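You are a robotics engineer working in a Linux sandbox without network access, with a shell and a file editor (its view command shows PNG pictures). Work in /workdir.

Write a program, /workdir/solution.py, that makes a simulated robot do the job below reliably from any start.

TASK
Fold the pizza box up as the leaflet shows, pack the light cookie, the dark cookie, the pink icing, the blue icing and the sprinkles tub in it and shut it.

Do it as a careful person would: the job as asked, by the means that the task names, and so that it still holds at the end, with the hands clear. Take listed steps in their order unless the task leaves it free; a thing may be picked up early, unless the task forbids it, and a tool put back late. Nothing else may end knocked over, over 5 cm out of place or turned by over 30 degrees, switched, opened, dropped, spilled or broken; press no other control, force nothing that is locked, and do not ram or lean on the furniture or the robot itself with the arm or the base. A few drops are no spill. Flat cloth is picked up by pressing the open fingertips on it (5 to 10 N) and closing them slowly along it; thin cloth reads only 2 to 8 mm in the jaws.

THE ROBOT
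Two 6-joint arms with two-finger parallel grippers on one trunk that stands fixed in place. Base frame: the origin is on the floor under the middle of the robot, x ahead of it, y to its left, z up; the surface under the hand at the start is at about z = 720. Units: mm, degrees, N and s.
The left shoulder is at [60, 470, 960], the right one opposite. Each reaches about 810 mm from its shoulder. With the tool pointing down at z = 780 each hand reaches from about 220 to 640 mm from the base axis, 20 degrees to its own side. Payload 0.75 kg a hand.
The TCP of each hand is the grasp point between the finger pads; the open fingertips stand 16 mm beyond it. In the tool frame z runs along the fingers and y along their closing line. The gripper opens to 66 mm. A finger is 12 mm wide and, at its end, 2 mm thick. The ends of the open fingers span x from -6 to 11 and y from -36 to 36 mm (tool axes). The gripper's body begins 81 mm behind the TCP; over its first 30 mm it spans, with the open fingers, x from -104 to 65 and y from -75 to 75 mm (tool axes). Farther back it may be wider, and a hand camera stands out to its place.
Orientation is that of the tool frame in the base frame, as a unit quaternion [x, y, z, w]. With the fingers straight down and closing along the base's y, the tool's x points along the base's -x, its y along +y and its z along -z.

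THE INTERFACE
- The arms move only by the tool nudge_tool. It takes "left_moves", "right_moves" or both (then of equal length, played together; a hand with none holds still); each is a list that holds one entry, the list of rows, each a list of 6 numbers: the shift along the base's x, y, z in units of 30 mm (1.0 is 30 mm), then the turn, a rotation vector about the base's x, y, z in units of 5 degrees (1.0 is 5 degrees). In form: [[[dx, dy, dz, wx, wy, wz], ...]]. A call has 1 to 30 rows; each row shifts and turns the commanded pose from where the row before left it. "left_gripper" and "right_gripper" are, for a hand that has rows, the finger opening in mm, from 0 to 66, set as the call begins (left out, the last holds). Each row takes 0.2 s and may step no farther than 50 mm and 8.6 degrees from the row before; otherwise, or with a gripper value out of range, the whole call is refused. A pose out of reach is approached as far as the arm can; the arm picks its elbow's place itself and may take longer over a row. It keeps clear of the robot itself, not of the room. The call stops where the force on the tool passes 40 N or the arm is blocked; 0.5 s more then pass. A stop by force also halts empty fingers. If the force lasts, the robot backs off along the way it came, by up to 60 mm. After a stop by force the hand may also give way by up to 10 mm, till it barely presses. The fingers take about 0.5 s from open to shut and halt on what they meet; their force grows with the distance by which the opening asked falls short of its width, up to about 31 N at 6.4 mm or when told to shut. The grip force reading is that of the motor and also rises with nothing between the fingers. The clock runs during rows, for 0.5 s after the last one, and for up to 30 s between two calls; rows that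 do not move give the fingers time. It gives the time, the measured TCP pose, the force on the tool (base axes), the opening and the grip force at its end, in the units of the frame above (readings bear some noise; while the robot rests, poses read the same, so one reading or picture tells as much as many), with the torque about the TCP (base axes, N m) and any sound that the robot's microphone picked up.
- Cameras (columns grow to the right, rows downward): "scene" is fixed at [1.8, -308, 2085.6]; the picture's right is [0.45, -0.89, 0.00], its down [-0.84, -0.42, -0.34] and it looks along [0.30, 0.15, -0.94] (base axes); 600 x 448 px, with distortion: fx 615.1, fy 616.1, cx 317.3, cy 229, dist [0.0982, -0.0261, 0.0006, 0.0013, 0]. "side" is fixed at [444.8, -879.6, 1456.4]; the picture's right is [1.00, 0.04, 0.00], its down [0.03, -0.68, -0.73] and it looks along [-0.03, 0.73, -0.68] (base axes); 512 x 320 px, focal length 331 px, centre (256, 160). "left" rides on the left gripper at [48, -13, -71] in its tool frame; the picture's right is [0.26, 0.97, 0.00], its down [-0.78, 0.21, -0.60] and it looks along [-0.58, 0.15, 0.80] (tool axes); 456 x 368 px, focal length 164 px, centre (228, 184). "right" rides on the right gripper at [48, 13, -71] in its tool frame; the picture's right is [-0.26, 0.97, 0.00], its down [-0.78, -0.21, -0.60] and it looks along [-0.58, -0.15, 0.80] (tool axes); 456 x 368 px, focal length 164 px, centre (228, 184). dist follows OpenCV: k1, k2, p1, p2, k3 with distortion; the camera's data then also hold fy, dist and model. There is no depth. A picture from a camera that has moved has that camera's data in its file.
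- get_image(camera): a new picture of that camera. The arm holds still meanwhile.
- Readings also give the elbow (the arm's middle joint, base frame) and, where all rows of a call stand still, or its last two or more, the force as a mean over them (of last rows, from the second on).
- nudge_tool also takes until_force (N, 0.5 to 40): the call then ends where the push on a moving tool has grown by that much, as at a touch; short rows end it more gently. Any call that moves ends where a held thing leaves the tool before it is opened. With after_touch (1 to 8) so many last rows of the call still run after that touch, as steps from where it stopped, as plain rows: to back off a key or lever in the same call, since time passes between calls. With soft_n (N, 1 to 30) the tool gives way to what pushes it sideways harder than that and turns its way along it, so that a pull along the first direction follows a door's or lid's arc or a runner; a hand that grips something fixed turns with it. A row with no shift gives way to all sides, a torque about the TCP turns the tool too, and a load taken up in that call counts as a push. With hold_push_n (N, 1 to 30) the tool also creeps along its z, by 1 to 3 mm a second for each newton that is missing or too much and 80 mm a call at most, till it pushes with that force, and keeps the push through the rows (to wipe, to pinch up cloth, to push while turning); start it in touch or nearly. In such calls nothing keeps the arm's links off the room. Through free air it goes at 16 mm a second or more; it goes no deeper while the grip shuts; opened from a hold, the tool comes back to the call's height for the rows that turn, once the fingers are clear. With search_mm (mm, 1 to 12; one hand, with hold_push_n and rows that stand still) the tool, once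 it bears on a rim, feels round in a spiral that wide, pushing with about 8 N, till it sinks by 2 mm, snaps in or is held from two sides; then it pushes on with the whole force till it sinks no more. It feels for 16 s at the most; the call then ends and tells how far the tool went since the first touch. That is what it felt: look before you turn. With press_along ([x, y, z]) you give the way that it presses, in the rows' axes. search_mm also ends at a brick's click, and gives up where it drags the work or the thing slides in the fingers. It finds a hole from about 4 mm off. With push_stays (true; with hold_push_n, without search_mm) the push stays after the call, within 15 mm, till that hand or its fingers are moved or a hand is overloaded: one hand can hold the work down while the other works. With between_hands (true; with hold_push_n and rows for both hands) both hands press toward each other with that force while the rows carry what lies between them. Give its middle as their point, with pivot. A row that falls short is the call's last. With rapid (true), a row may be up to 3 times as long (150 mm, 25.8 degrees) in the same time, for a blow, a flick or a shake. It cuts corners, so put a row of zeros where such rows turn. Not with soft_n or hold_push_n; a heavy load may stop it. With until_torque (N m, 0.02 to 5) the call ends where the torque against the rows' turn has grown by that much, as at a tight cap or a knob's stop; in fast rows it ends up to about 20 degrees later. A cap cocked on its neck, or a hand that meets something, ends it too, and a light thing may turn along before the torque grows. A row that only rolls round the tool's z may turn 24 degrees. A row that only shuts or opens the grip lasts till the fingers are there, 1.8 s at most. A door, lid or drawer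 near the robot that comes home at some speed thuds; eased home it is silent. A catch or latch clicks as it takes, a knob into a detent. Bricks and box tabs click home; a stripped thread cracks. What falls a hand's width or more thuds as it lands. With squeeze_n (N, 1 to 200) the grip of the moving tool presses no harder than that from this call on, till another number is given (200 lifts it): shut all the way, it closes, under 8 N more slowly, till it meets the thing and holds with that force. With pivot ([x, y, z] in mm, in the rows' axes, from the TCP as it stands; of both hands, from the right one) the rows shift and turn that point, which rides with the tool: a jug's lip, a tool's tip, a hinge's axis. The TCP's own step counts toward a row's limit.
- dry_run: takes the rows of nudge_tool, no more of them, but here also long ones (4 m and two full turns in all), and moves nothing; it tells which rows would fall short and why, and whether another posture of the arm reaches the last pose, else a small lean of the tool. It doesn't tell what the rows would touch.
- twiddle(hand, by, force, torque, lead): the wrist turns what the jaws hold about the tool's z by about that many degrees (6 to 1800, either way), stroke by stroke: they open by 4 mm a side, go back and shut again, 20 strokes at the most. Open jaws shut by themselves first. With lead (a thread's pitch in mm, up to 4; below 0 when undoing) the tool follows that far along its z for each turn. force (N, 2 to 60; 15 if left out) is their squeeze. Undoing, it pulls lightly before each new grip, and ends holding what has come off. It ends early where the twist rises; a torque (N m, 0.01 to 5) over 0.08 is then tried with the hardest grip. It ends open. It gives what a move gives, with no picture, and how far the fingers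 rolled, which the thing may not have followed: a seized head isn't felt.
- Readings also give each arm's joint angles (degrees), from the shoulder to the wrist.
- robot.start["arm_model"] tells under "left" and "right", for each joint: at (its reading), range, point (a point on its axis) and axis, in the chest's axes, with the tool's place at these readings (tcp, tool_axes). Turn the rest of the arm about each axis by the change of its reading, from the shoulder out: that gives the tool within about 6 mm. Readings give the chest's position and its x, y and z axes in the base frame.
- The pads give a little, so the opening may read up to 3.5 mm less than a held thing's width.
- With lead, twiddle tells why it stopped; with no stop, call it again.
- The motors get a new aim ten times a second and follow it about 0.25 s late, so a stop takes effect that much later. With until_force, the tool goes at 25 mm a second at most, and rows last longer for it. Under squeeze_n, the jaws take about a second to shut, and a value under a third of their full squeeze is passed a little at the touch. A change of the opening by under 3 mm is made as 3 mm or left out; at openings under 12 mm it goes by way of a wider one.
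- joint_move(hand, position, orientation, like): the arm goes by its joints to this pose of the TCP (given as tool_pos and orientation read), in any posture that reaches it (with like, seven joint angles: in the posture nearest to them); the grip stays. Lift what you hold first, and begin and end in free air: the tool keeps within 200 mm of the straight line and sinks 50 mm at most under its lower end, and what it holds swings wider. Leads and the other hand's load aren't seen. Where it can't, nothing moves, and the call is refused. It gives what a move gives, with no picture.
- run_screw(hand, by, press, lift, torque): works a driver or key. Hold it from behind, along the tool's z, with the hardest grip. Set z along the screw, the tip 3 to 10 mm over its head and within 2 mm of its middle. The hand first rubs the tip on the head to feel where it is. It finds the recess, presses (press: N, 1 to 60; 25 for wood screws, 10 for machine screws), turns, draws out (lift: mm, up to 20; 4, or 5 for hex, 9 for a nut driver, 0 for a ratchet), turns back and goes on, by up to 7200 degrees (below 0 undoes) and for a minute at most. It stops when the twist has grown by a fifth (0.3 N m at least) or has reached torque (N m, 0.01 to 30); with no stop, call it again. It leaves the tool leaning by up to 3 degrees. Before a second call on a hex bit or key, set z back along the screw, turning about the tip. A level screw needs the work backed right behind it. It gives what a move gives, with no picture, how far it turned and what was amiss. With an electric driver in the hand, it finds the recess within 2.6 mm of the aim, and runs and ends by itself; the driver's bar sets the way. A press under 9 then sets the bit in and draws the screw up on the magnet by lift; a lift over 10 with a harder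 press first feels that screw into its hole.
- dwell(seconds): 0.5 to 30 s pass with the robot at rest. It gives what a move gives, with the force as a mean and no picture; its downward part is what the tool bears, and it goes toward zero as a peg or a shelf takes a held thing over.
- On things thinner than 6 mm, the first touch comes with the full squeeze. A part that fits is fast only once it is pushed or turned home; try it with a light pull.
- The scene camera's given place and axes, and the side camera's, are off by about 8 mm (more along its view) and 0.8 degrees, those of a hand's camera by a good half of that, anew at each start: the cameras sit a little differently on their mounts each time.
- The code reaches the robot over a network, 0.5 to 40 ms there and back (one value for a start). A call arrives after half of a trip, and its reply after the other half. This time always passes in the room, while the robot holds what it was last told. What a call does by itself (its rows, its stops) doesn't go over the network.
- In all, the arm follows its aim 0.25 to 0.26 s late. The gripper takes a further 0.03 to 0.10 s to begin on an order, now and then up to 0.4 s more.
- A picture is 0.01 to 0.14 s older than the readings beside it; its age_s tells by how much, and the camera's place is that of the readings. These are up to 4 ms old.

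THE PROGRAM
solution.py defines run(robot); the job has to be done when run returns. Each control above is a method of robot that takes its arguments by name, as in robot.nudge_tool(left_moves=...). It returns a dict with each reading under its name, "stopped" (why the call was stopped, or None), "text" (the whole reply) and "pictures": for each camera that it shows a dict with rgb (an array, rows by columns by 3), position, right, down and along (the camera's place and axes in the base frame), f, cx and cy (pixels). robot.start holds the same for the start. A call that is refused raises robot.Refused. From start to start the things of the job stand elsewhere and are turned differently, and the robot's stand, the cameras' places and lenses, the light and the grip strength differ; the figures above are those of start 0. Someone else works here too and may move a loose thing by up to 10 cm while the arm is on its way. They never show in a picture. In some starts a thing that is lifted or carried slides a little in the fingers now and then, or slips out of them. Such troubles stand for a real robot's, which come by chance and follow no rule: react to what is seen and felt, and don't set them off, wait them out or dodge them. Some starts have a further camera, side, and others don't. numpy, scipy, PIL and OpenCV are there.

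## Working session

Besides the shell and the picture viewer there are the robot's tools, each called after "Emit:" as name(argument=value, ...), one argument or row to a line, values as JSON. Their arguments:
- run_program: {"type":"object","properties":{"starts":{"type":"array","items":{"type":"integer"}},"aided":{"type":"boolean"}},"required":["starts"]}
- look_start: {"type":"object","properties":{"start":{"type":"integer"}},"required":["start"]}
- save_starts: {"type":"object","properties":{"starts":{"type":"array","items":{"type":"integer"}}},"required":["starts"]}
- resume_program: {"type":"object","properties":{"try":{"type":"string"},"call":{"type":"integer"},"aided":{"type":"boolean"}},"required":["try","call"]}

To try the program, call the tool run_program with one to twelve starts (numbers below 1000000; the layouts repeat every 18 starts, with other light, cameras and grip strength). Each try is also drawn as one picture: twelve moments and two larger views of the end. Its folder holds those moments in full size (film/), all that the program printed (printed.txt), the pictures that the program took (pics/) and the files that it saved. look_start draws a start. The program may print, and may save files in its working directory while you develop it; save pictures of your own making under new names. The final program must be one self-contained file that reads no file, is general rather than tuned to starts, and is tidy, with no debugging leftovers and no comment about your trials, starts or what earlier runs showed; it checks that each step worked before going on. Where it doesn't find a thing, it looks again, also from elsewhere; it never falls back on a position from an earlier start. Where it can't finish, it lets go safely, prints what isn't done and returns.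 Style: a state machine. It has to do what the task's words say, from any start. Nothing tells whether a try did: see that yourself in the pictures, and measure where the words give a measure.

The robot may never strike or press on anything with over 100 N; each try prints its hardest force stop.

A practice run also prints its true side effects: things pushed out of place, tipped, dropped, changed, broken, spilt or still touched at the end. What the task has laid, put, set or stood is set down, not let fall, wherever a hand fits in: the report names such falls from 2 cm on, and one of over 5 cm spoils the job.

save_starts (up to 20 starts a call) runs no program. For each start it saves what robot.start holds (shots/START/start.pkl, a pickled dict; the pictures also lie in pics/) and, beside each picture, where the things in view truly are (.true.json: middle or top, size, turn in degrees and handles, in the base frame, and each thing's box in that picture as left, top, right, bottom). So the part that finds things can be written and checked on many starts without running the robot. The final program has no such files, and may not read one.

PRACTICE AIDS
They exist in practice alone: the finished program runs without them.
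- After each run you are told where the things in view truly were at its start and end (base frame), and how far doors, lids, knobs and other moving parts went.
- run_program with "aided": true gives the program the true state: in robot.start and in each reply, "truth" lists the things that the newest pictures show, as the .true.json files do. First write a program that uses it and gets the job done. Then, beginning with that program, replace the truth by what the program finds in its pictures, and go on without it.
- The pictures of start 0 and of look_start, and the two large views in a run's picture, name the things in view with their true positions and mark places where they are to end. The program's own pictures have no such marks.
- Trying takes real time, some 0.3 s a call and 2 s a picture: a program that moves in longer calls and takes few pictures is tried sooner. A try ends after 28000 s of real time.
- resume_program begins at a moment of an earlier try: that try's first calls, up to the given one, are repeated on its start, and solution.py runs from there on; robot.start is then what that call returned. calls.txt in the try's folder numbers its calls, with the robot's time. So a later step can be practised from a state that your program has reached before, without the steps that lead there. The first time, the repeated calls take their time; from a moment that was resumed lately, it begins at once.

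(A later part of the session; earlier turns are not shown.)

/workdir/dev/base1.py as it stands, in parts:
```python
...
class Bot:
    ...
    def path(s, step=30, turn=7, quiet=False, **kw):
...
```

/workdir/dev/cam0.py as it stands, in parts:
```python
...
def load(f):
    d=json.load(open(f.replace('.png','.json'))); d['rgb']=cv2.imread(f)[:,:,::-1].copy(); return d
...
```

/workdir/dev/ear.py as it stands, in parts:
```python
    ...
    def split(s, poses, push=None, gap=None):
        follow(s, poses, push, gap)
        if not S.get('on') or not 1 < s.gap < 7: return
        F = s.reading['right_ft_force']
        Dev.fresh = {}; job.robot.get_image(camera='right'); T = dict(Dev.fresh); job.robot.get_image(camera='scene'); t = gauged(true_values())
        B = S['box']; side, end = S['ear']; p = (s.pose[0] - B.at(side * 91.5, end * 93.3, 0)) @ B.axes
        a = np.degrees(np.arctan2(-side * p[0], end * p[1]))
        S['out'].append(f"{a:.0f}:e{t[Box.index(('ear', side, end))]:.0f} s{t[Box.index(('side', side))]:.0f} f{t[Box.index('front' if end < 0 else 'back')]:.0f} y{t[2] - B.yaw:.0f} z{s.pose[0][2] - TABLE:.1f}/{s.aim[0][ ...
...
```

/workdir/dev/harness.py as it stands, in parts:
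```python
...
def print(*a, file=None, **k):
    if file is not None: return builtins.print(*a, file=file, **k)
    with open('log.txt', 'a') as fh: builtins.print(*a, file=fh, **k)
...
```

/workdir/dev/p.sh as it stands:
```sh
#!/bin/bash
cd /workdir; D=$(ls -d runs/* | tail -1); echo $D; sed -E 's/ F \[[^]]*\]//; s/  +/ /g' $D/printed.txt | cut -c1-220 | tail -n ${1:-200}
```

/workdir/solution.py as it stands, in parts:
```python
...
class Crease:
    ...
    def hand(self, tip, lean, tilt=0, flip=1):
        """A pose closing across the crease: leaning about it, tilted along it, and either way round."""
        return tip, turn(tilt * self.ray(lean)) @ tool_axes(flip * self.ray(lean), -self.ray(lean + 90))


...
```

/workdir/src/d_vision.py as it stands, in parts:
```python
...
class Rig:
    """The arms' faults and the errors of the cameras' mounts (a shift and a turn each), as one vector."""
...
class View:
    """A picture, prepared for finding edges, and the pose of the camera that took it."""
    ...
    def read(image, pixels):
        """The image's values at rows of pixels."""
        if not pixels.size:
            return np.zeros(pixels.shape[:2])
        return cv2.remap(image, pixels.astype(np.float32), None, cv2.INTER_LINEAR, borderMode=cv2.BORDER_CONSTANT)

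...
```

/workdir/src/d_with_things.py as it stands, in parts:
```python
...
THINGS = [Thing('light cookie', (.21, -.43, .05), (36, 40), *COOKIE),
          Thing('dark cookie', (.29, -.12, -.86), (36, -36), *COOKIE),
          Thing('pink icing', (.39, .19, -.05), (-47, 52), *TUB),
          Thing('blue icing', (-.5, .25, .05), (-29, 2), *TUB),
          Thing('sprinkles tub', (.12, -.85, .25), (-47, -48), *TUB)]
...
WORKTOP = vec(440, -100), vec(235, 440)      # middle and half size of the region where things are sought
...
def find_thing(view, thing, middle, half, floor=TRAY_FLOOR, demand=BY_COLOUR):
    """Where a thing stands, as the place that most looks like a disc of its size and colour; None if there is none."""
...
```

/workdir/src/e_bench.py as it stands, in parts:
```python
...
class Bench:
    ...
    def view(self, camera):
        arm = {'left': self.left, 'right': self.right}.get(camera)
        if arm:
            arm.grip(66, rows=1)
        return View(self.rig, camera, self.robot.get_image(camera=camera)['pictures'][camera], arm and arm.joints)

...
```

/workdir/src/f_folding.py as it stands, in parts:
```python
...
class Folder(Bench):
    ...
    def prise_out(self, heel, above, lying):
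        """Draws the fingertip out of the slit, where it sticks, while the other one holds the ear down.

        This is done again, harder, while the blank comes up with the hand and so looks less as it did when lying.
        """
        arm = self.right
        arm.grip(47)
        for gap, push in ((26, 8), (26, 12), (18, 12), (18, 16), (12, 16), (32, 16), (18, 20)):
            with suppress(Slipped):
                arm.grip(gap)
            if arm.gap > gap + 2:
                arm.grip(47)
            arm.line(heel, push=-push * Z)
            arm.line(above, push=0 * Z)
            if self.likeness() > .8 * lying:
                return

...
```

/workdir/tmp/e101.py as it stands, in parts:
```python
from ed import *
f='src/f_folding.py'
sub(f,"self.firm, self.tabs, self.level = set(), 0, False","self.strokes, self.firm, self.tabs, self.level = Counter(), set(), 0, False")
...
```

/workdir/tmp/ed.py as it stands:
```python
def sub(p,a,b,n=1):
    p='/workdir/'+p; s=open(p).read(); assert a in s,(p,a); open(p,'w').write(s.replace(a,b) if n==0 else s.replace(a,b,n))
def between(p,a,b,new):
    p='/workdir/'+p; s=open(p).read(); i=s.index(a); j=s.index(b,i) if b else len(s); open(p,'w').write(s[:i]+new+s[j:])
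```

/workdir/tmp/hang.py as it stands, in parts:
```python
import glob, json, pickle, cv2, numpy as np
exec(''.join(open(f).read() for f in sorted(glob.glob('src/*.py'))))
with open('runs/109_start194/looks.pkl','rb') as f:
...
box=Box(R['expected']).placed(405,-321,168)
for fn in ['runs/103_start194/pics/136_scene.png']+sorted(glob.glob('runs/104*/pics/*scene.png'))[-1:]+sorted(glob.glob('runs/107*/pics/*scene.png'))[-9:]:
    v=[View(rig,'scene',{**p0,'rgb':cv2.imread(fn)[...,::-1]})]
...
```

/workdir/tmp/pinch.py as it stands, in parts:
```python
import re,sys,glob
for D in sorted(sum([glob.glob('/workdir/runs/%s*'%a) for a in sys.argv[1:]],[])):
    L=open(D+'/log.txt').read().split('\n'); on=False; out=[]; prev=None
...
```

```bash
cd /workdir && cat > tmp/moved.py <<'E'
import glob, json, sys, cv2, numpy as np
exec(''.join(open(f).read() for f in sorted(glob.glob('src/*.py'))))
for D in sorted(sum([glob.glob('runs/%s*'%a) for a in sys.argv[1:]],[])):
    txt=open(D+'/printed.txt').read()
    named=[t for t in THINGS if t.name in txt]
    if not named and 'lost' not in txt: continue
    p0=json.load(open(D+'/pics/000_scene.json')); rig=Rig({'pictures':{'scene':p0}})
    print(D, txt.strip().replace('\n',' | '))
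    files=sorted(glob.glob(D+'/pics/*scene.png'),key=lambda f:int(f.split('/')[-1].split('_')[0]))
    last={}
    for fn in files[1:2]+files[-36:-8]:
        v=View(rig,'scene',{**p0,'rgb':cv2.imread(fn)[...,::-1]})
        for t in THINGS if 'lost' in txt else named:
            p=find_thing(v,t,*WORKTOP)
            if p is None: continue
            if t not in last or np.linalg.norm(p-last[t])>12: last[t]=p; print('  ',fn.split('/')[-1][:4],t.name[:2],p[:2].round().astype(int),end='')
    print()
E
python3 tmp/moved.py 102 103 2>&1 | cut -c1-420
```

```text
runs/102_start162 packing: the sprinkles tub has been moved
   003_ sp [506 180]   787_ sp [448 200]   827_ sp [415  12]
runs/102_start163 packing: the light cookie has been moved
   003_ li [325 211]   620_ li [494 170]   625_ li [329 214]   657_ li [350 194]   699_ li [325 -78]
runs/102_start165 survey: the blank has been moved | packing: the light cookie has been moved
   003_ li [518  72]   747_ li [494  90]   773_ li [324  -4]   811_ li [ 351 -287]
runs/102_start166 packing: the light cookie has been moved
   003_ li [281 143]   683_ li [310 135]   725_ li [ 348 -298]
runs/102_start168 packing: the dark cookie has been moved
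   003_ da [528  82]   754_ da [539  25]   782_ da [ 319 -122]   817_ da [ 348 -240]
runs/102_start169 packing: the blue icing has been moved
   003_ bl [443  23]   815_ bl [455 114]   860_ bl [ 433 -242]
runs/103_start174 packing: the light cookie has been moved
   003_ li [398 164]   687_ li [426 151]   716_ li [324  -7]   720_ li [559  94]   756_ li [ 351 -300]
runs/103_start175 packing: the left hand has lost its hold
   003_ li [316 274]   003_ da [326 197]   003_ pi [402 269]   003_ bl [410 192]   003_ sp [485 231]   610_ li [486 233]   629_ li [316 274]   632_ li [486 233]   637_ li [319 275]   696_ li [321 -63]   730_ da [326 180]   758_ da [313  23]   785_ pi [406 -68]   819_ bl [387 -21]   859_ sp [398  30]
runs/103_start179 packing: the left hand has lost its hold | packing: the dark cookie has been moved
   003_ li [340 236]   003_ da [328 160]   003_ pi [421 208]   003_ bl [407 132]   003_ sp [489 148]   700_ li [489 149]   730_ li [506 -20]   775_ li [ 293 -103]   805_ da [330 145]   825_ da [325 191]   871_ da [301 -24]   906_ pi [ 378 -117]   910_ sp [488 134]   940_ bl [366 -66]   972_ sp [387 -19]
```

```bash
cd /workdir && python3 - <<'E'
import sys; sys.path.insert(0,'tmp')
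from ed import *
sub('src/f_folding.py','((26, 8), (26, 12), (18, 12), (18, 16), (12, 16), (32, 16), (18, 20))','((26, 8), (26, 12), (18, 12), (18, 15), (12, 15), (32, 15))')
sub('src/f_folding.py','This is done again, harder, while the blank comes up with the hand and so looks less as it did when lying.',
 'It is done again, harder, for as long as the scene shows that the blank has come up with the hand.')
E
cat src/*.py > solution.py && python3 -c "import runpy;runpy.run_path('solution.py');print('loads')" && diff keep/solution_102.py solution.py; rm -rf keep/src_110; cp -r src keep/src_110; python3 -m pyflakes solution.py 2>&1 | head; timeout 500 python3 tmp/dry.py 2>&1 | tail -5
```

```text
loads
1000a1001,1005
>     def likeness(self):
>         """How well the scene bears out that the card lies on the table, wherever that is."""
>         views = [self.view('scene')]
>         return agreement(track(self.box, views), views)
> 
1129,1130c1134
<         One fingertip slides over the card into the slit beside the ear. It sticks there, so in the end it is
<         prised out while the other one holds the ear down.
---
>         One fingertip slides over the card into the slit beside the ear.
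1135c1139
<             return [crease.hand(crease.at(23, up), lean, *style) for up, lean in ((55, -2), (-1.5, 0), (4, -12))] + stroke(crease, style)
---
>             return [crease.hand(crease.at(23, up), lean, *style) for up, lean in ((55, -2), (-1.5, 0), (2, -12))] + stroke(crease, style)
1138a1143
>         lying = self.likeness()
1141,1151c1146,1166
<         with suppress(Slipped):
<             arm.grip(34, squeeze=12)
<             for push in np.arange(4.5, -4, -1.5):
<                 if arm.gap > 43:
<                     arm.follow([arm.aim] * 3, push=-push * Z)
<             if 36 < arm.gap < 46:
<                 arm.line(on, push=-7 * Z)
<                 arm.grip(0, rows=3)
<                 arm.follow(bend, push=-2 * Z)
<                 arm.hold(SET_TIME)
<                 self.strokes[side] += 1
---
>         try:
>             with suppress(Slipped):
>                 arm.grip(34, squeeze=12)
>                 for push in np.arange(4.5, -4, -1.5):
>                     if arm.gap > 43:
>                         arm.follow([arm.aim] * 3, push=-push * Z)
>                 if 36 < arm.gap < 46:
>                     arm.line(on, push=-7 * Z)
>                     arm.grip(0, rows=3)
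>                     arm.follow(bend, push=-2 * Z)
>                     arm.hold(SET_TIME)
>                     self.strokes[side] += 1
>         finally:
>             self.prise_out(heel, above, lying)
> 
>     def prise_out(self, heel, above, lying):
>         """Draws the fingertip out of the slit, where it sticks, while the other one holds the ear down.
> 
>         It is done again, harder, for as long as the scene shows that the blank has come up with the hand.
>         """
>         arm = self.right
1153,1158c1168,1176
<         with suppress(Slipped):
<             arm.grip(26)
<         if arm.gap > 28:
<             arm.grip(47)
<         arm.line(heel, push=-4 * Z)
<         arm.line(above, push=0 * Z)
---
>         for gap, push in ((26, 8), (26, 12), (18, 12), (18, 15), (12, 15), (32, 15)):
>             with suppress(Slipped):
>                 arm.grip(gap)
>             if arm.gap > gap + 2:
>                 arm.grip(47)
>             arm.line(heel, push=-push * Z)
>             arm.line(above, push=0 * Z)
>             if self.likeness() > .8 * lying:
>                 return
python3.13: No module named pyflakes
15 -106 move_b[405, -331] m26 z71 x558; start_[1] m10 z17 x536; lift_s[1] m17 z12 x504; lift_s[1] m19 z16 x501; stand_[1] m12 z-0 x555; start_[-1] m6 z18 x654; lift_s[-1] m19 z16 x613; lift_s[-1] m20 z16 x609; stand_[-1] m19 z-2 x616; move_b[412, -385] m29 z90 x597; fold_e[1, -1] m15 z94 x478; fold_e[-1, -1] m24 z95 x585; fold_e[1, 1] m15 z94 x499; fold_e[-1, 1] m28 z95 x615; tip_ov[-1] m19 z9 x469; raise_[] m13 z1 x504; roll_f[] m23 z28 x547; lock_f[] m25 z81 x531; level_[] m31 z99 x529; tip_ov[1] m21 z7 x523; move_b[365, -231] m29 z90 x597; fold_w[-1] m10 z17 x553; move_b[405, -227] m21 z90 x589; fold_w[1] m12 z12 x534; move_b[402, -223]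 m21 z90 x589; fold_f[] m5 z17 x590; packR t14 m11 z55 x529; packR t0 m16 z70 x529; packR t26 m11 z37 x556; packR t14 m16 z55 x529; packR t26 m9 z37 x563; shut_l[] m9 z-8 x549; press_[] m31 z99 x523; -> done 450 {('start_side', 'U', '1'): 1, ('move_box', 'U', '[ 405. -331.  16'): 1, ('fold_flap', 'U', ''): 1}
```

Emit:
run_program(
  starts=[198,199,200,201,202,203,204,205,206,207,208,212],
)

```text
start 198: the program ran to its end; ended at 1413 s after 839 calls; force stops 0; side effects: none; picture: runs/110_start198/film.png
truly, at the start (base frame, mm): pizza box middle [364.0, -161.0, 721.0], turned 161.0 degrees; light cookie middle [333.0, 193.0, 732.0], turned -90.0 degrees; pizza box inside top [363.0, -163.0, 723.0], turned 161.0 degrees; dark cookie middle [345.0, 117.0, 732.0], turned -70.0 degrees; pink icing middle [420.0, 193.0, 735.0], turned -90.0 degrees; blue icing middle [430.0, 117.0, 735.0], turned -90.0 degrees; sprinkles tub middle [503.0, 155.0, 735.0], turned -90.0 degrees; teal party tray middle [415.0, 155.0, 725.0], turned -90.0 degrees; pizza box right side middle [255.0, -124.0, 721.0], turned to 0.0 degrees (shut 90.0, open 0.0); pizza box front wall middle [403.0, -47.0, 721.0], turned to -0.0 degrees (shut 90.0, open 0.0); pizza box right front ear middle [294.0, -8.0, 721.0], turned to -0.0 degrees (shut 90.0, open 0.0); pizza box inner wall middle [420.0, 4.0, 721.0], turned to 0.0 degrees (shut 90.0, open 0.0); pizza box wall top middle [412.0, -21.0, 721.0], turned to -0.0 degrees (shut 90.0, open 0.0); pizza box back wall middle [325.0, -276.0, 721.0], turned to -0.0 degrees (shut 90.0, open 0.0); pizza box right back ear middle [216.0, -238.0, 721.0], turned to 0.0 degrees (shut 90.0, open 0.0); pizza box left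 side middle [474.0, -199.0, 721.0], turned to 0.0 degrees (shut 90.0, open 0.0)
truly, at the end (base frame, mm): pizza box middle [373.0, -152.0, 721.0], turned -179.0 degrees; light cookie middle [338.0, -193.0, 731.0], turned -59.0 degrees; pizza box inside top [373.0, -154.0, 723.0], turned -179.0 degrees; dark cookie middle [336.0, -117.0, 731.0], turned 17.0 degrees; pink icing middle [424.0, -207.0, 734.0], turned -165.0 degrees; blue icing middle [402.0, -146.0, 734.0], turned -135.0 degrees; sprinkles tub middle [421.0, -106.0, 734.0], turned -134.0 degrees; teal party tray middle [419.0, 152.0, 725.0], turned -90.0 degrees
truly, parts that move: pizza box right side turns from 90 (shut) to 0 (open) degrees: 0 at the start, 0 to 142.1 on the way, 89.7 at the end; pizza box front wall turns from 90 (shut) to 0 (open) degrees: -0 at the start, -3.4 to 90.7 on the way, 89.4 at the end; pizza box right front ear turns from 90 (shut) to 0 (open) degrees: -0 at the start, -16.8 to 153 on the way, 89.6 at the end; pizza box inner wall turns from 90 (shut) to 0 (open) degrees: 0 at the start, 0 to 108.2 on the way, 94.6 at the end; pizza box wall top turns from 90 (shut) to 0 (open) degrees: -0 at the start, -0 to 97.5 on the way, 84.5 at the end; pizza box back wall turns from 90 (shut) to 0 (open) degrees: -0 at the start, -2.3 to 90.5 on the way, 89.6 at the end; pizza box right back ear turns from 90 (shut) to 0 (open) degrees: 0 at the start, -16.8 to 150.3 on the way, 89.6 at the end; pizza box left side turns from 90 (shut) to 0 (open) degrees: 0 at the start, 0 to 144.9 on the way, 89.4 at the end

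start 199: the program ran to its end; ended at 1429 s after 862 calls; force stops 0; side effects: none; picture: runs/110_start199/film.png
truly, at the start (base frame, mm): pizza box middle [375.0, -152.0, 721.0], turned 146.0 degrees; light cookie middle [335.0, 212.0, 732.0], turned -92.0 degrees; pizza box inside top [374.0, -153.0, 723.0], turned 146.0 degrees; dark cookie middle [344.0, 136.0, 732.0], turned -72.0 degrees; pink icing middle [421.0, 209.0, 735.0], turned -92.0 degrees; blue icing middle [429.0, 133.0, 735.0], turned -92.0 degrees; sprinkles tub middle [503.0, 168.0, 735.0], turned -92.0 degrees; pizza box front wall middle [444.0, -52.0, 721.0], turned to -0.0 degrees (shut 90.0, open 0.0); pizza box wall top middle [459.0, -29.0, 721.0], turned to -0.0 degrees (shut 90.0, open 0.0); pizza box left side middle [471.0, -217.0, 721.0], turned to -0.0 degrees (shut 90.0, open 0.0); pizza box right side middle [280.0, -86.0, 721.0], turned to 0.0 degrees (shut 90.0, open 0.0); pizza box inner wall middle [474.0, -7.0, 721.0], turned to -0.0 degrees (shut 90.0, open 0.0); pizza box left front ear middle [540.0, -116.0, 721.0], turned to -0.0 degrees (shut 90.0, open 0.0); pizza box right front ear middle [349.0, 15.0, 721.0], turned to 0.0 degrees (shut 90.0, open 0.0); pizza box back wall middle [307.0, -251.0, 721.0], turned to -0.0 degrees (shut 90.0, open 0.0); pizza box left back ear middle [403.0, -316.0, 721.0], turned to 0.0 degrees (shut 90.0, open 0.0)
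truly, at the end (base frame, mm): pizza box middle [372.0, -152.0, 721.0], turned -178.0 degrees; light cookie middle [339.0, -192.0, 731.0], turned -155.0 degrees; pizza box inside top [372.0, -153.0, 723.0], turned -178.0 degrees; dark cookie middle [336.0, -113.0, 731.0], turned 13.0 degrees; pink icing middle [423.0, -209.0, 734.0], turned -172.0 degrees; blue icing middle [401.0, -154.0, 734.0], turned -139.0 degrees; sprinkles tub middle [421.0, -113.0, 734.0], turned -125.0 degrees; teal party tray middle [419.0, 169.0, 725.0], turned -92.0 degrees
truly, parts that move: pizza box front wall turns from 90 (shut) to 0 (open) degrees: -0 at the start, -4.4 to 90.6 on the way, 89.5 at the end; pizza box wall top turns from 90 (shut) to 0 (open) degrees: -0 at the start, -0 to 97.9 on the way, 81.7 at the end; pizza box left side turns from 90 (shut) to 0 (open) degrees: -0 at the start, -0 to 143.8 on the way, 89.6 at the end; pizza box right side turns from 90 (shut) to 0 (open) degrees: 0 at the start, 0 to 145.4 on the way, 90.3 at the end; pizza box inner wall turns from 90 (shut) to 0 (open) degrees: -0 at the start, -0 to 108 on the way, 97.3 at the end; pizza box left front ear turns from 90 (shut) to 0 (open) degrees: -0 at the start, -16.9 to 151.6 on the way, 89.6 at the end; pizza box right front ear turns from 90 (shut) to 0 (open) degrees: 0 at the start, -21.6 to 152.3 on the way, 89.6 at the end; pizza box back wall turns from 90 (shut) to 0 (open) degrees: -0 at the start, -2.1 to 90.5 on the way, 87.5 at the end

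start 200: the program ran to its end; ended at 1458 s after 899 calls; force stops 0; side effects: none; picture: runs/110_start200/film.png
truly, at the start (base frame, mm): pizza box middle [408.0, -250.0, 721.0], turned 148.0 degrees; light cookie middle [328.0, 92.0, 732.0], turned -86.0 degrees; pizza box inside top [407.0, -251.0, 723.0], turned 148.0 degrees; dark cookie middle [345.0, 17.0, 732.0], turned -66.0 degrees; pink icing middle [415.0, 98.0, 735.0], turned -86.0 degrees; blue icing middle [430.0, 22.0, 735.0], turned -86.0 degrees; sprinkles tub middle [500.0, 65.0, 735.0], turned -86.0 degrees; teal party tray middle [412.0, 59.0, 725.0], turned -86.0 degrees; pizza box back wall middle [344.0, -352.0, 721.0], turned to -0.0 degrees (shut 90.0, open 0.0); pizza box left side middle [506.0, -311.0, 721.0], turned to 0.0 degrees (shut 90.0, open 0.0); pizza box right side middle [310.0, -189.0, 721.0], turned to 0.0 degrees (shut 90.0, open 0.0); pizza box front wall middle [472.0, -147.0, 721.0], turned to -0.0 degrees (shut 90.0, open 0.0); pizza box left back ear middle [443.0, -413.0, 721.0], turned to 0.0 degrees (shut 90.0, open 0.0); pizza box right back ear middle [246.0, -291.0, 721.0], turned to 0.0 degrees (shut 90.0, open 0.0); pizza box wall top middle [486.0, -124.0, 721.0], turned to -0.0 degrees (shut 90.0, open 0.0); pizza box left front ear middle [571.0, -207.0, 721.0], turned to -0.0 degrees (shut 90.0, open 0.0)
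truly, at the end (base frame, mm): pizza box middle [377.0, -152.0, 721.0], turned -176.0 degrees; light cookie middle [343.0, -191.0, 731.0], turned -43.0 degrees; pizza box inside top [377.0, -153.0, 723.0], turned -176.0 degrees; dark cookie middle [337.0, -114.0, 731.0], turned -6.0 degrees; pink icing middle [427.0, -196.0, 734.0], turned 156.0 degrees; blue icing middle [417.0, -94.0, 734.0], turned -56.0 degrees; sprinkles tub middle [396.0, -140.0, 734.0], turned -39.0 degrees; lighting board middle [585.0, 565.0, 767.0], turned -180.0 degrees; teal party tray middle [418.0, 61.0, 725.0], turned -86.0 degrees
truly, parts that move: pizza box back wall turns from 90 (shut) to 0 (open) degrees: -0 at the start, -2.2 to 90.5 on the way, 89.8 at the end; pizza box left side turns from 90 (shut) to 0 (open) degrees: 0 at the start, 0 to 145.6 on the way, 89.4 at the end; pizza box right side turns from 90 (shut) to 0 (open) degrees: 0 at the start, -0.1 to 145.5 on the way, 90.2 at the end; pizza box front wall turns from 90 (shut) to 0 (open) degrees: -0 at the start, -3.5 to 90.6 on the way, 89.5 at the end; pizza box left back ear turns from 90 (shut) to 0 (open) degrees: 0 at the start, -22.3 to 151.5 on the way, 89.6 at the end; pizza box right back ear turns from 90 (shut) to 0 (open) degrees: 0 at the start, -22.1 to 150.2 on the way, 89.6 at the end; pizza box wall top turns from 90 (shut) to 0 (open) degrees: -0 at the start, -0 to 97.8 on the way, 81.6 at the end; pizza box left front ear turns from 90 (shut) to 0 (open) degrees: -0 at the start, -21.9 to 150 on the way, 89.6 at the end
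packing: the right hand has lost its hold

start 201: the program ran to its end; ended at 1561 s after 983 calls; force stops 0; side effects: none; picture: runs/110_start201/film.png
truly, at the start (base frame, mm): pizza box middle [413.0, -246.0, 721.0], turned 165.0 degrees; light cookie middle [524.0, 62.0, 732.0], turned 82.0 degrees; pizza box inside top [413.0, -248.0, 723.0], turned 165.0 degrees; dark cookie middle [523.0, 139.0, 732.0], turned 102.0 degrees; pink icing middle [438.0, 74.0, 735.0], turned 82.0 degrees; blue icing middle [439.0, 151.0, 735.0], turned 82.0 degrees; sprinkles tub middle [361.0, 123.0, 735.0], turned 82.0 degrees; pizza box left side middle [525.0, -275.0, 721.0], turned to 0.0 degrees (shut 90.0, open 0.0); pizza box back wall middle [382.0, -363.0, 721.0], turned to -0.0 degrees (shut 90.0, open 0.0); pizza box right side middle [301.0, -217.0, 721.0], turned to 0.0 degrees (shut 90.0, open 0.0); pizza box front wall middle [444.0, -129.0, 721.0], turned to -0.0 degrees (shut 90.0, open 0.0); teal party tray middle [448.0, 111.0, 725.0], turned 82.0 degrees; pizza box wall top middle [451.0, -103.0, 721.0], turned to -0.0 degrees (shut 90.0, open 0.0); pizza box left back ear middle [494.0, -392.0, 721.0], turned to 0.0 degrees (shut 90.0, open 0.0); pizza box right back ear middle [271.0, -333.0, 721.0], turned to 0.0 degrees (shut 90.0, open 0.0); pizza box left front ear middle [556.0, -157.0, 721.0], turned to -0.0 degrees (shut 90.0, open 0.0)
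truly, at the end (base frame, mm): pizza box middle [374.0, -144.0, 721.0], turned -176.0 degrees; light cookie middle [343.0, -188.0, 731.0], turned 114.0 degrees; pizza box inside top [374.0, -146.0, 723.0], turned -176.0 degrees; dark cookie middle [338.0, -112.0, 731.0], turned -15.0 degrees; pink icing middle [429.0, -193.0, 734.0], turned -6.0 degrees; blue icing middle [403.0, -143.0, 734.0], turned 41.0 degrees; sprinkles tub middle [413.0, -95.0, 734.0], turned 114.0 degrees; teal party tray middle [454.0, 110.0, 725.0], turned 82.0 degrees; lighting board middle [535.0, 615.0, 767.0], turned -180.0 degrees; pizza box wall top middle [368.0, -51.0, 770.0], turned to 83.6 degrees (shut 90.0, open 0.0)
truly, parts that move: pizza box left side turns from 90 (shut) to 0 (open) degrees: 0 at the start, 0 to 144.7 on the way, 89.5 at the end; pizza box back wall turns from 90 (shut) to 0 (open) degrees: -0 at the start, -2.1 to 90.5 on the way, 88.2 at the end; pizza box right side turns from 90 (shut) to 0 (open) degrees: 0 at the start, 0 to 144.9 on the way, 89.8 at the end; pizza box front wall turns from 90 (shut) to 0 (open) degrees: -0 at the start, -3.7 to 90.6 on the way, 89.4 at the end; pizza box wall top turns from 90 (shut) to 0 (open) degrees: -0 at the start, -0 to 97.7 on the way, 83.6 at the end; pizza box left back ear turns from 90 (shut) to 0 (open) degrees: 0 at the start, -19.9 to 152.6 on the way, 89.5 at the end; pizza box right back ear turns from 90 (shut) to 0 (open) degrees: 0 at the start, -20.2 to 150.5 on the way, 89.5 at the end; pizza box left front ear turns from 90 (shut) to 0 (open) degrees: -0 at the start, -19.5 to 151 on the way, 89.6 at the end
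packing: the left hand has lost its hold

start 202: the program ran to its end; ended at 1470 s after 873 calls; force stops 0; side effects: none; picture: runs/110_start202/film.png
truly, at the start (base frame, mm): pizza box middle [411.0, -230.0, 721.0], turned 166.0 degrees; light cookie middle [283.0, 139.0, 732.0], turned -94.0 degrees; pizza box inside top [411.0, -231.0, 723.0], turned 166.0 degrees; dark cookie middle [290.0, 62.0, 732.0], turned -74.0 degrees; pink icing middle [369.0, 133.0, 735.0], turned -94.0 degrees; blue icing middle [375.0, 57.0, 735.0], turned -94.0 degrees; sprinkles tub middle [450.0, 90.0, 735.0], turned -94.0 degrees; pizza box front wall middle [440.0, -112.0, 721.0], turned to -0.0 degrees (shut 90.0, open 0.0); pizza box wall top middle [447.0, -86.0, 721.0], turned to -0.0 degrees (shut 90.0, open 0.0); pizza box right front ear middle [329.0, -83.0, 721.0], turned to -0.0 degrees (shut 90.0, open 0.0); pizza box right side middle [299.0, -202.0, 721.0], turned to 0.0 degrees (shut 90.0, open 0.0); pizza box inner wall middle [453.0, -60.0, 721.0], turned to 0.0 degrees (shut 90.0, open 0.0); pizza box left front ear middle [553.0, -139.0, 721.0], turned to -0.0 degrees (shut 90.0, open 0.0); pizza box left side middle [523.0, -258.0, 721.0], turned to 0.0 degrees (shut 90.0, open 0.0); teal party tray middle [362.0, 96.0, 725.0], turned -94.0 degrees; pizza box back wall middle [382.0, -347.0, 721.0], turned to -0.0 degrees (shut 90.0, open 0.0)
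truly, at the end (base frame, mm): pizza box middle [365.0, -153.0, 721.0], turned -177.0 degrees; light cookie middle [332.0, -192.0, 731.0], turned -79.0 degrees; pizza box inside top [366.0, -155.0, 723.0], turned -177.0 degrees; dark cookie middle [327.0, -119.0, 731.0], turned 2.0 degrees; pink icing middle [418.0, -208.0, 734.0], turned 176.0 degrees; blue icing middle [400.0, -154.0, 734.0], turned 176.0 degrees; sprinkles tub middle [410.0, -103.0, 734.0], turned -122.0 degrees; teal party tray middle [366.0, 102.0, 725.0], turned -94.0 degrees; lighting board middle [535.0, 615.0, 767.0], turned -180.0 degrees
truly, parts that move: pizza box front wall turns from 90 (shut) to 0 (open) degrees: -0 at the start, -3.6 to 90.6 on the way, 89.4 at the end; pizza box wall top turns from 90 (shut) to 0 (open) degrees: -0 at the start, -0 to 98.1 on the way, 84.7 at the end; pizza box right front ear turns from 90 (shut) to 0 (open) degrees: -0 at the start, -21.1 to 152.5 on the way, 89.6 at the end; pizza box right side turns from 90 (shut) to 0 (open) degrees: 0 at the start, 0 to 145.3 on the way, 90.2 at the end; pizza box inner wall turns from 90 (shut) to 0 (open) degrees: 0 at the start, 0 to 103.9 on the way, 94.5 at the end; pizza box left front ear turns from 90 (shut) to 0 (open) degrees: -0 at the start, -21.2 to 148.9 on the way, 89.6 at the end; pizza box left side turns from 90 (shut) to 0 (open) degrees: 0 at the start, 0 to 145.3 on the way, 89.4 at the end; pizza box back wall turns from 90 (shut) to 0 (open) degrees: -0 at the start, -2.3 to 90.5 on the way, 88.9 at the end

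start 203: the program ran to its end; ended at 1550 s after 983 calls; force stops 0; side effects: none; picture: runs/110_start203/film.png
truly, at the start (base frame, mm): pizza box middle [317.0, -240.0, 721.0], turned -147.0 degrees; light cookie middle [415.0, 145.0, 732.0], turned -109.0 degrees; pizza box inside top [318.0, -241.0, 723.0], turned -147.0 degrees; dark cookie middle [402.0, 69.0, 732.0], turned -89.0 degrees; pink icing middle [497.0, 118.0, 735.0], turned -109.0 degrees; blue icing middle [483.0, 42.0, 735.0], turned -109.0 degrees; sprinkles tub middle [564.0, 55.0, 735.0], turned -109.0 degrees; pizza box left side middle [414.0, -177.0, 721.0], turned to 0.0 degrees (shut 90.0, open 0.0); pizza box back wall middle [382.0, -341.0, 721.0], turned to -0.0 degrees (shut 90.0, open 0.0); pizza box left back ear middle [479.0, -279.0, 721.0], turned to 0.0 degrees (shut 90.0, open 0.0); pizza box front wall middle [252.0, -138.0, 721.0], turned to -0.0 degrees (shut 90.0, open 0.0); pizza box right side middle [219.0, -302.0, 721.0], turned to 0.0 degrees (shut 90.0, open 0.0); pizza box left front ear middle [348.0, -74.0, 721.0], turned to -0.0 degrees (shut 90.0, open 0.0); pizza box right back ear middle [284.0, -403.0, 721.0], turned to 0.0 degrees (shut 90.0, open 0.0); pizza box wall top middle [237.0, -115.0, 721.0], turned to -0.0 degrees (shut 90.0, open 0.0); teal party tray middle [480.0, 83.0, 725.0], turned -109.0 degrees
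truly, at the end (base frame, mm): pizza box middle [375.0, -161.0, 721.0], turned -176.0 degrees; light cookie middle [341.0, -203.0, 731.0], turned 69.0 degrees; pizza box inside top [375.0, -163.0, 723.0], turned -176.0 degrees; dark cookie middle [337.0, -122.0, 731.0], turned -27.0 degrees; pink icing middle [426.0, -207.0, 734.0], turned -152.0 degrees; blue icing middle [408.0, -162.0, 734.0], turned 178.0 degrees; sprinkles tub middle [417.0, -108.0, 734.0], turned 157.0 degrees; lighting board middle [535.0, 615.0, 767.0], turned -180.0 degrees; teal party tray middle [486.0, 79.0, 725.0], turned -109.0 degrees
truly, parts that move: pizza box left side turns from 90 (shut) to 0 (open) degrees: 0 at the start, 0 to 144.9 on the way, 89.7 at the end; pizza box back wall turns from 90 (shut) to 0 (open) degrees: -0 at the start, -2.3 to 90.5 on the way, 87.5 at the end; pizza box left back ear turns from 90 (shut) to 0 (open) degrees: 0 at the start, -20.4 to 150.9 on the way, 89.4 at the end; pizza box front wall turns from 90 (shut) to 0 (open) degrees: -0 at the start, -3.4 to 90.7 on the way, 89.4 at the end; pizza box right side turns from 90 (shut) to 0 (open) degrees: 0 at the start, 0 to 144.6 on the way, 89.6 at the end; pizza box left front ear turns from 90 (shut) to 0 (open) degrees: -0 at the start, -20 to 152.9 on the way, 89.6 at the end; pizza box right back ear turns from 90 (shut) to 0 (open) degrees: 0 at the start, -19.6 to 150.3 on the way, 89.4 at the end; pizza box wall top turns from 90 (shut) to 0 (open) degrees: -0 at the start, -0 to 98.5 on the way, 87.9 at the end

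start 204: the program ran to its end; ended at 1494 s after 911 calls; force stops 0; side effects: none; picture: runs/110_start204/film.png
truly, at the start (base frame, mm): pizza box middle [516.0, -304.0, 721.0], turned -171.0 degrees; light cookie middle [567.0, 25.0, 732.0], turned 100.0 degrees; pizza box inside top [516.0, -306.0, 723.0], turned -171.0 degrees; dark cookie middle [543.0, 98.0, 732.0], turned 120.0 degrees; pink icing middle [481.0, 11.0, 735.0], turned 100.0 degrees; blue icing middle [459.0, 84.0, 735.0], turned 100.0 degrees; sprinkles tub middle [393.0, 35.0, 735.0], turned 100.0 degrees; pizza box right front ear middle [382.0, -202.0, 721.0], turned to -0.0 degrees (shut 90.0, open 0.0); pizza box right side middle [402.0, -323.0, 721.0], turned to 0.0 degrees (shut 90.0, open 0.0); teal party tray middle [480.0, 49.0, 725.0], turned 100.0 degrees; pizza box front wall middle [496.0, -185.0, 721.0], turned to -0.0 degrees (shut 90.0, open 0.0); pizza box wall top middle [491.0, -158.0, 721.0], turned to -0.0 degrees (shut 90.0, open 0.0); pizza box inner wall middle [487.0, -131.0, 721.0], turned to 0.0 degrees (shut 90.0, open 0.0); pizza box right back ear middle [421.0, -441.0, 721.0], turned to 0.0 degrees (shut 90.0, open 0.0); pizza box back wall middle [535.0, -423.0, 721.0], turned to -0.0 degrees (shut 90.0, open 0.0); pizza box left front ear middle [610.0, -164.0, 721.0], turned to -0.0 degrees (shut 90.0, open 0.0)
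truly, at the end (base frame, mm): pizza box middle [374.0, -163.0, 721.0], turned -177.0 degrees; light cookie middle [339.0, -206.0, 731.0], turned 89.0 degrees; pizza box inside top [375.0, -164.0, 723.0], turned -177.0 degrees; dark cookie middle [334.0, -134.0, 731.0], turned 16.0 degrees; pink icing middle [428.0, -222.0, 734.0], turned 11.0 degrees; blue icing middle [404.0, -158.0, 734.0], turned 116.0 degrees; sprinkles tub middle [417.0, -104.0, 734.0], turned 129.0 degrees; lighting board middle [585.0, 565.0, 767.0], turned -180.0 degrees; teal party tray middle [483.0, 52.0, 725.0], turned 100.0 degrees
truly, parts that move: pizza box right front ear turns from 90 (shut) to 0 (open) degrees: -0 at the start, -18 to 152 on the way, 89.6 at the end; pizza box right side turns from 90 (shut) to 0 (open) degrees: 0 at the start, 0 to 144.2 on the way, 90.3 at the end; pizza box front wall turns from 90 (shut) to 0 (open) degrees: -0 at the start, -3.1 to 90.7 on the way, 89.4 at the end; pizza box wall top turns from 90 (shut) to 0 (open) degrees: -0 at the start, -0 to 98.5 on the way, 87.4 at the end; pizza box inner wall turns from 90 (shut) to 0 (open) degrees: 0 at the start, 0 to 105 on the way, 91.7 at the end; pizza box right back ear turns from 90 (shut) to 0 (open) degrees: 0 at the start, -18.4 to 151.2 on the way, 89.8 at the end; pizza box back wall turns from 90 (shut) to 0 (open) degrees: -0 at the start, -2.2 to 90.5 on the way, 88.2 at the end; pizza box left front ear turns from 90 (shut) to 0 (open) degrees: -0 at the start, -19.8 to 146.7 on the way, 89.6 at the end

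start 205: the program ran to its end; ended at 1446 s after 883 calls; force stops 0; side effects: none; picture: runs/110_start205/film.png
truly, at the start (base frame, mm): pizza box middle [494.0, -320.0, 721.0], turned -154.0 degrees; light cookie middle [333.0, 93.0, 732.0], turned -90.0 degrees; pizza box inside top [495.0, -322.0, 723.0], turned -154.0 degrees; dark cookie middle [345.0, 17.0, 732.0], turned -70.0 degrees; pink icing middle [420.0, 93.0, 735.0], turned -90.0 degrees; blue icing middle [430.0, 17.0, 735.0], turned -90.0 degrees; sprinkles tub middle [503.0, 55.0, 735.0], turned -90.0 degrees; pizza box right side middle [390.0, -371.0, 721.0], turned to 0.0 degrees (shut 90.0, open 0.0); pizza box right front ear middle [337.0, -260.0, 721.0], turned to -0.0 degrees (shut 90.0, open 0.0); pizza box front wall middle [442.0, -212.0, 721.0], turned to -0.0 degrees (shut 90.0, open 0.0); pizza box wall top middle [430.0, -187.0, 721.0], turned to -0.0 degrees (shut 90.0, open 0.0); pizza box right back ear middle [442.0, -479.0, 721.0], turned to 0.0 degrees (shut 90.0, open 0.0); pizza box back wall middle [547.0, -429.0, 721.0], turned to -0.0 degrees (shut 90.0, open 0.0); pizza box inner wall middle [418.0, -163.0, 721.0], turned to 0.0 degrees (shut 90.0, open 0.0); pizza box left side middle [598.0, -270.0, 721.0], turned to 0.0 degrees (shut 90.0, open 0.0); pizza box left front ear middle [545.0, -160.0, 721.0], turned to -0.0 degrees (shut 90.0, open 0.0)
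truly, at the end (base frame, mm): pizza box middle [372.0, -135.0, 721.0], turned -176.0 degrees; light cookie middle [338.0, -175.0, 731.0], turned -49.0 degrees; pizza box inside top [372.0, -137.0, 723.0], turned -176.0 degrees; dark cookie middle [333.0, -98.0, 731.0], turned -11.0 degrees; pink icing middle [428.0, -184.0, 734.0], turned -179.0 degrees; blue icing middle [406.0, -137.0, 734.0], turned 179.0 degrees; sprinkles tub middle [414.0, -75.0, 734.0], turned -45.0 degrees; lighting board middle [585.0, 565.0, 767.0], turned -180.0 degrees; teal party tray middle [415.0, 57.0, 725.0], turned -90.0 degrees; pizza box wall top middle [365.0, -42.0, 770.0], turned to 83.4 degrees (shut 90.0, open 0.0)
truly, parts that move: pizza box right side turns from 90 (shut) to 0 (open) degrees: 0 at the start, 0 to 144.6 on the way, 89.6 at the end; pizza box right front ear turns from 90 (shut) to 0 (open) degrees: -0 at the start, -19.2 to 151.5 on the way, 89.6 at the end; pizza box front wall turns from 90 (shut) to 0 (open) degrees: -0 at the start, -2.9 to 90.6 on the way, 89.4 at the end; pizza box wall top turns from 90 (shut) to 0 (open) degrees: -0 at the start, -0 to 97.9 on the way, 83.4 at the end; pizza box right back ear turns from 90 (shut) to 0 (open) degrees: 0 at the start, -19.6 to 150.9 on the way, 89.4 at the end; pizza box back wall turns from 90 (shut) to 0 (open) degrees: -0 at the start, -2.3 to 90.5 on the way, 87.5 at the end; pizza box inner wall turns from 90 (shut) to 0 (open) degrees: 0 at the start, 0 to 106.3 on the way, 95.7 at the end; pizza box left side turns from 90 (shut) to 0 (open) degrees: 0 at the start, -0.1 to 144.7 on the way, 89.6 at the end

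start 206: the program ran to its end; ended at 1515 s after 894 calls; force stops 0; side effects: none; picture: runs/110_start206/film.png
truly, at the start (base frame, mm): pizza box middle [401.0, -181.0, 721.0], turned 153.0 degrees; light cookie middle [286.0, 213.0, 732.0], turned -95.0 degrees; pizza box inside top [401.0, -183.0, 723.0], turned 153.0 degrees; dark cookie middle [292.0, 136.0, 732.0], turned -75.0 degrees; pink icing middle [373.0, 205.0, 735.0], turned -95.0 degrees; blue icing middle [376.0, 128.0, 735.0], turned -95.0 degrees; sprinkles tub middle [452.0, 160.0, 735.0], turned -95.0 degrees; teal party tray middle [365.0, 168.0, 725.0], turned -95.0 degrees; pizza box right side middle [298.0, -129.0, 721.0], turned to 0.0 degrees (shut 90.0, open 0.0); pizza box right front ear middle [354.0, -20.0, 721.0], turned to -0.0 degrees (shut 90.0, open 0.0); pizza box front wall middle [456.0, -74.0, 721.0], turned to -0.0 degrees (shut 90.0, open 0.0); pizza box wall top middle [469.0, -49.0, 721.0], turned to -0.0 degrees (shut 90.0, open 0.0); pizza box right back ear middle [244.0, -236.0, 721.0], turned to 0.0 degrees (shut 90.0, open 0.0); pizza box inner wall middle [481.0, -25.0, 721.0], turned to 0.0 degrees (shut 90.0, open 0.0); pizza box back wall middle [347.0, -289.0, 721.0], turned to -0.0 degrees (shut 90.0, open 0.0); pizza box left side middle [505.0, -234.0, 721.0], turned to 0.0 degrees (shut 90.0, open 0.0)
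truly, at the end (base frame, mm): pizza box middle [371.0, -165.0, 721.0], turned 180.0 degrees; light cookie middle [334.0, -197.0, 731.0], turned -41.0 degrees; pizza box inside top [371.0, -166.0, 723.0], turned 180.0 degrees; dark cookie middle [335.0, -122.0, 731.0], turned -36.0 degrees; pink icing middle [417.0, -218.0, 734.0], turned -174.0 degrees; blue icing middle [399.0, -166.0, 734.0], turned -146.0 degrees; sprinkles tub middle [424.0, -121.0, 734.0], turned -160.0 degrees; teal party tray middle [368.0, 165.0, 725.0], turned -95.0 degrees; lighting board middle [535.0, 665.0, 767.0], turned -180.0 degrees
truly, parts that move: pizza box right side turns from 90 (shut) to 0 (open) degrees: 0 at the start, 0 to 143.8 on the way, 90.9 at the end; pizza box right front ear turns from 90 (shut) to 0 (open) degrees: -0 at the start, -17.2 to 152.9 on the way, 89.6 at the end; pizza box front wall turns from 90 (shut) to 0 (open) degrees: -0 at the start, -3.6 to 90.7 on the way, 89.5 at the end; pizza box wall top turns from 90 (shut) to 0 (open) degrees: -0 at the start, -0 to 97.7 on the way, 81.9 at the end; pizza box right back ear turns from 90 (shut) to 0 (open) degrees: 0 at the start, -17.6 to 151.2 on the way, 89.4 at the end; pizza box inner wall turns from 90 (shut) to 0 (open) degrees: 0 at the start, 0 to 105.6 on the way, 97.2 at the end; pizza box back wall turns from 90 (shut) to 0 (open) degrees: -0 at the start, -2.4 to 90.6 on the way, 86.2 at the end; pizza box left side turns from 90 (shut) to 0 (open) degrees: 0 at the start, 0 to 144.8 on the way, 91 at the end

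start 207: the program ran to its end; ended at 1505 s after 948 calls; force stops 0; side effects: none; picture: runs/110_start207/film.png
truly, at the start (base frame, mm): pizza box middle [454.0, -261.0, 721.0], turned 170.0 degrees; light cookie middle [283.0, 143.0, 732.0], turned -90.0 degrees; pizza box inside top [454.0, -263.0, 723.0], turned 170.0 degrees; dark cookie middle [295.0, 67.0, 732.0], turned -70.0 degrees; pink icing middle [370.0, 143.0, 735.0], turned -90.0 degrees; blue icing middle [380.0, 67.0, 735.0], turned -90.0 degrees; sprinkles tub middle [453.0, 105.0, 735.0], turned -90.0 degrees; pizza box right front ear middle [362.0, -120.0, 721.0], turned to -0.0 degrees (shut 90.0, open 0.0); pizza box right side middle [340.0, -241.0, 721.0], turned to 0.0 degrees (shut 90.0, open 0.0); pizza box front wall middle [475.0, -142.0, 721.0], turned to -0.0 degrees (shut 90.0, open 0.0); pizza box wall top middle [480.0, -115.0, 721.0], turned to -0.0 degrees (shut 90.0, open 0.0); teal party tray middle [365.0, 105.0, 725.0], turned -90.0 degrees; pizza box inner wall middle [485.0, -89.0, 721.0], turned to 0.0 degrees (shut 90.0, open 0.0); pizza box right back ear middle [319.0, -359.0, 721.0], turned to 0.0 degrees (shut 90.0, open 0.0); pizza box back wall middle [433.0, -380.0, 721.0], turned to -0.0 degrees (shut 90.0, open 0.0); pizza box left front ear middle [589.0, -161.0, 721.0], turned to -0.0 degrees (shut 90.0, open 0.0)
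truly, at the end (base frame, mm): pizza box middle [376.0, -146.0, 721.0], turned -176.0 degrees; light cookie middle [341.0, -184.0, 731.0], turned -74.0 degrees; pizza box inside top [376.0, -147.0, 723.0], turned -176.0 degrees; dark cookie middle [336.0, -112.0, 731.0], turned 6.0 degrees; pink icing middle [431.0, -198.0, 734.0], turned 180.0 degrees; blue icing middle [408.0, -147.0, 734.0], turned -179.0 degrees; sprinkles tub middle [420.0, -98.0, 734.0], turned 151.0 degrees; teal party tray middle [366.0, 110.0, 725.0], turned -90.0 degrees; lighting board middle [535.0, 615.0, 767.0], turned -180.0 degrees; pizza box wall top middle [370.0, -52.0, 770.0], turned to 86.8 degrees (shut 90.0, open 0.0)
truly, parts that move: pizza box right front ear turns from 90 (shut) to 0 (open) degrees: -0 at the start, -20.5 to 152.2 on the way, 89.6 at the end; pizza box right side turns from 90 (shut) to 0 (open) degrees: 0 at the start, 0 to 145 on the way, 90 at the end; pizza box front wall turns from 90 (shut) to 0 (open) degrees: -0 at the start, -2.8 to 90.6 on the way, 89.4 at the end; pizza box wall top turns from 90 (shut) to 0 (open) degrees: -0 at the start, -0 to 98 on the way, 86.8 at the end; pizza box inner wall turns from 90 (shut) to 0 (open) degrees: 0 at the start, 0 to 104.7 on the way, 92.3 at the end; pizza box right back ear turns from 90 (shut) to 0 (open) degrees: 0 at the start, -20.9 to 150.3 on the way, 89.5 at the end; pizza box back wall turns from 90 (shut) to 0 (open) degrees: -0 at the start, -2.3 to 90.5 on the way, 88.7 at the end; pizza box left front ear turns from 90 (shut) to 0 (open) degrees: -0 at the start, -22.7 to 148.9 on the way, 89.6 at the end

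start 208: the program ran to its end; ended at 1478 s after 903 calls; force stops 0; side effects: none; picture: runs/110_start208/film.png
truly, at the start (base frame, mm): pizza box middle [393.0, -168.0, 721.0], turned -165.0 degrees; light cookie middle [464.0, 98.0, 732.0], turned 88.0 degrees; pizza box inside top [394.0, -170.0, 723.0], turned -165.0 degrees; dark cookie middle [454.0, 174.0, 732.0], turned 108.0 degrees; pink icing middle [377.0, 101.0, 735.0], turned 88.0 degrees; blue icing middle [369.0, 177.0, 735.0], turned 88.0 degrees; sprinkles tub middle [295.0, 142.0, 735.0], turned 88.0 degrees; teal party tray middle [383.0, 139.0, 725.0], turned 88.0 degrees; pizza box front wall middle [363.0, -51.0, 721.0], turned to -0.0 degrees (shut 90.0, open 0.0); pizza box inner wall middle [349.0, 1.0, 721.0], turned to 0.0 degrees (shut 90.0, open 0.0); pizza box wall top middle [356.0, -25.0, 721.0], turned to -0.0 degrees (shut 90.0, open 0.0); pizza box right front ear middle [251.0, -79.0, 721.0], turned to -0.0 degrees (shut 90.0, open 0.0); pizza box right side middle [281.0, -197.0, 721.0], turned to 0.0 degrees (shut 90.0, open 0.0); pizza box left front ear middle [474.0, -21.0, 721.0], turned to -0.0 degrees (shut 90.0, open 0.0); pizza box left side middle [505.0, -139.0, 721.0], turned to 0.0 degrees (shut 90.0, open 0.0); pizza box back wall middle [423.0, -285.0, 721.0], turned to -0.0 degrees (shut 90.0, open 0.0)
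truly, at the end (base frame, mm): pizza box middle [380.0, -142.0, 721.0], turned -177.0 degrees; light cookie middle [351.0, -190.0, 731.0], turned 12.0 degrees; pizza box inside top [380.0, -144.0, 723.0], turned -177.0 degrees; dark cookie middle [343.0, -114.0, 731.0], turned 30.0 degrees; pink icing middle [433.0, -197.0, 734.0], turned 27.0 degrees; blue icing middle [413.0, -146.0, 734.0], turned 25.0 degrees; sprinkles tub middle [429.0, -101.0, 734.0], turned 146.0 degrees; teal party tray middle [386.0, 136.0, 725.0], turned 88.0 degrees; lighting board middle [535.0, 665.0, 767.0], turned -180.0 degrees; pizza box wall top middle [376.0, -49.0, 770.0], turned to 88.6 degrees (shut 90.0, open 0.0)
truly, parts that move: pizza box front wall turns from 90 (shut) to 0 (open) degrees: -0 at the start, -3.7 to 90.7 on the way, 89.4 at the end; pizza box inner wall turns from 90 (shut) to 0 (open) degrees: 0 at the start, 0 to 105.4 on the way, 90.6 at the end; pizza box wall top turns from 90 (shut) to 0 (open) degrees: -0 at the start, -0 to 98.5 on the way, 88.6 at the end; pizza box right front ear turns from 90 (shut) to 0 (open) degrees: -0 at the start, -19.7 to 152.4 on the way, 89.6 at the end; pizza box right side turns from 90 (shut) to 0 (open) degrees: 0 at the start, 0 to 143.1 on the way, 89.4 at the end; pizza box left front ear turns from 90 (shut) to 0 (open) degrees: -0 at the start, -21.3 to 150.4 on the way, 89.6 at the end; pizza box left side turns from 90 (shut) to 0 (open) degrees: 0 at the start, 0 to 145.4 on the way, 90.2 at the end; pizza box back wall turns from 90 (shut) to 0 (open) degrees: -0 at the start, -2.4 to 90.5 on the way, 89.5 at the end

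start 212: the program ran to its end; ended at 1436 s after 874 calls; force stops 0; side effects: none; picture: runs/110_start212/film.png
truly, at the start (base frame, mm): pizza box middle [443.0, -316.0, 721.0], turned -171.0 degrees; light cookie middle [367.0, 118.0, 732.0], turned -105.0 degrees; pizza box inside top [443.0, -317.0, 723.0], turned -171.0 degrees; dark cookie middle [360.0, 41.0, 732.0], turned -85.0 degrees; pink icing middle [452.0, 95.0, 735.0], turned -105.0 degrees; blue icing middle [442.0, 19.0, 735.0], turned -105.0 degrees; sprinkles tub middle [522.0, 38.0, 735.0], turned -105.0 degrees; teal party tray middle [437.0, 60.0, 725.0], turned -105.0 degrees; pizza box right front ear middle [310.0, -213.0, 721.0], turned to -0.0 degrees (shut 90.0, open 0.0); pizza box inner wall middle [416.0, -143.0, 721.0], turned to 0.0 degrees (shut 90.0, open 0.0); pizza box wall top middle [420.0, -169.0, 721.0], turned to -0.0 degrees (shut 90.0, open 0.0); pizza box front wall middle [424.0, -196.0, 721.0], turned to -0.0 degrees (shut 90.0, open 0.0); pizza box right side middle [329.0, -334.0, 721.0], turned to 0.0 degrees (shut 90.0, open 0.0); pizza box left front ear middle [538.0, -177.0, 721.0], turned to -0.0 degrees (shut 90.0, open 0.0); pizza box left side middle [557.0, -298.0, 721.0], turned to 0.0 degrees (shut 90.0, open 0.0); pizza box right back ear middle [348.0, -452.0, 721.0], turned to 0.0 degrees (shut 90.0, open 0.0)
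truly, at the end (base frame, mm): pizza box middle [378.0, -169.0, 721.0], turned -176.0 degrees; light cookie middle [351.0, -211.0, 731.0], turned -161.0 degrees; pizza box inside top [378.0, -170.0, 723.0], turned -176.0 degrees; dark cookie middle [338.0, -137.0, 731.0], turned -23.0 degrees; pink icing middle [437.0, -221.0, 734.0], turned 167.0 degrees; blue icing middle [408.0, -168.0, 734.0], turned 165.0 degrees; sprinkles tub middle [419.0, -115.0, 734.0], turned -59.0 degrees; lighting board middle [585.0, 565.0, 767.0], turned -180.0 degrees; teal party tray middle [439.0, 64.0, 725.0], turned -105.0 degrees
truly, parts that move: pizza box right front ear turns from 90 (shut) to 0 (open) degrees: -0 at the start, -21.1 to 152.1 on the way, 89.6 at the end; pizza box inner wall turns from 90 (shut) to 0 (open) degrees: 0 at the start, 0 to 108.9 on the way, 97.5 at the end; pizza box wall top turns from 90 (shut) to 0 (open) degrees: -0 at the start, -0 to 98 on the way, 81.6 at the end; pizza box front wall turns from 90 (shut) to 0 (open) degrees: -0 at the start, -3.3 to 90.6 on the way, 89.5 at the end; pizza box right side turns from 90 (shut) to 0 (open) degrees: 0 at the start, -0.1 to 145.1 on the way, 89.6 at the end; pizza box left front ear turns from 90 (shut) to 0 (open) degrees: -0 at the start, -19.6 to 147.1 on the way, 89.6 at the end; pizza box left side turns from 90 (shut) to 0 (open) degrees: 0 at the start, 0 to 144.8 on the way, 89.6 at the end; pizza box right back ear turns from 90 (shut) to 0 (open) degrees: 0 at the start, -21.1 to 149.6 on the way, 89.4 at the end
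```

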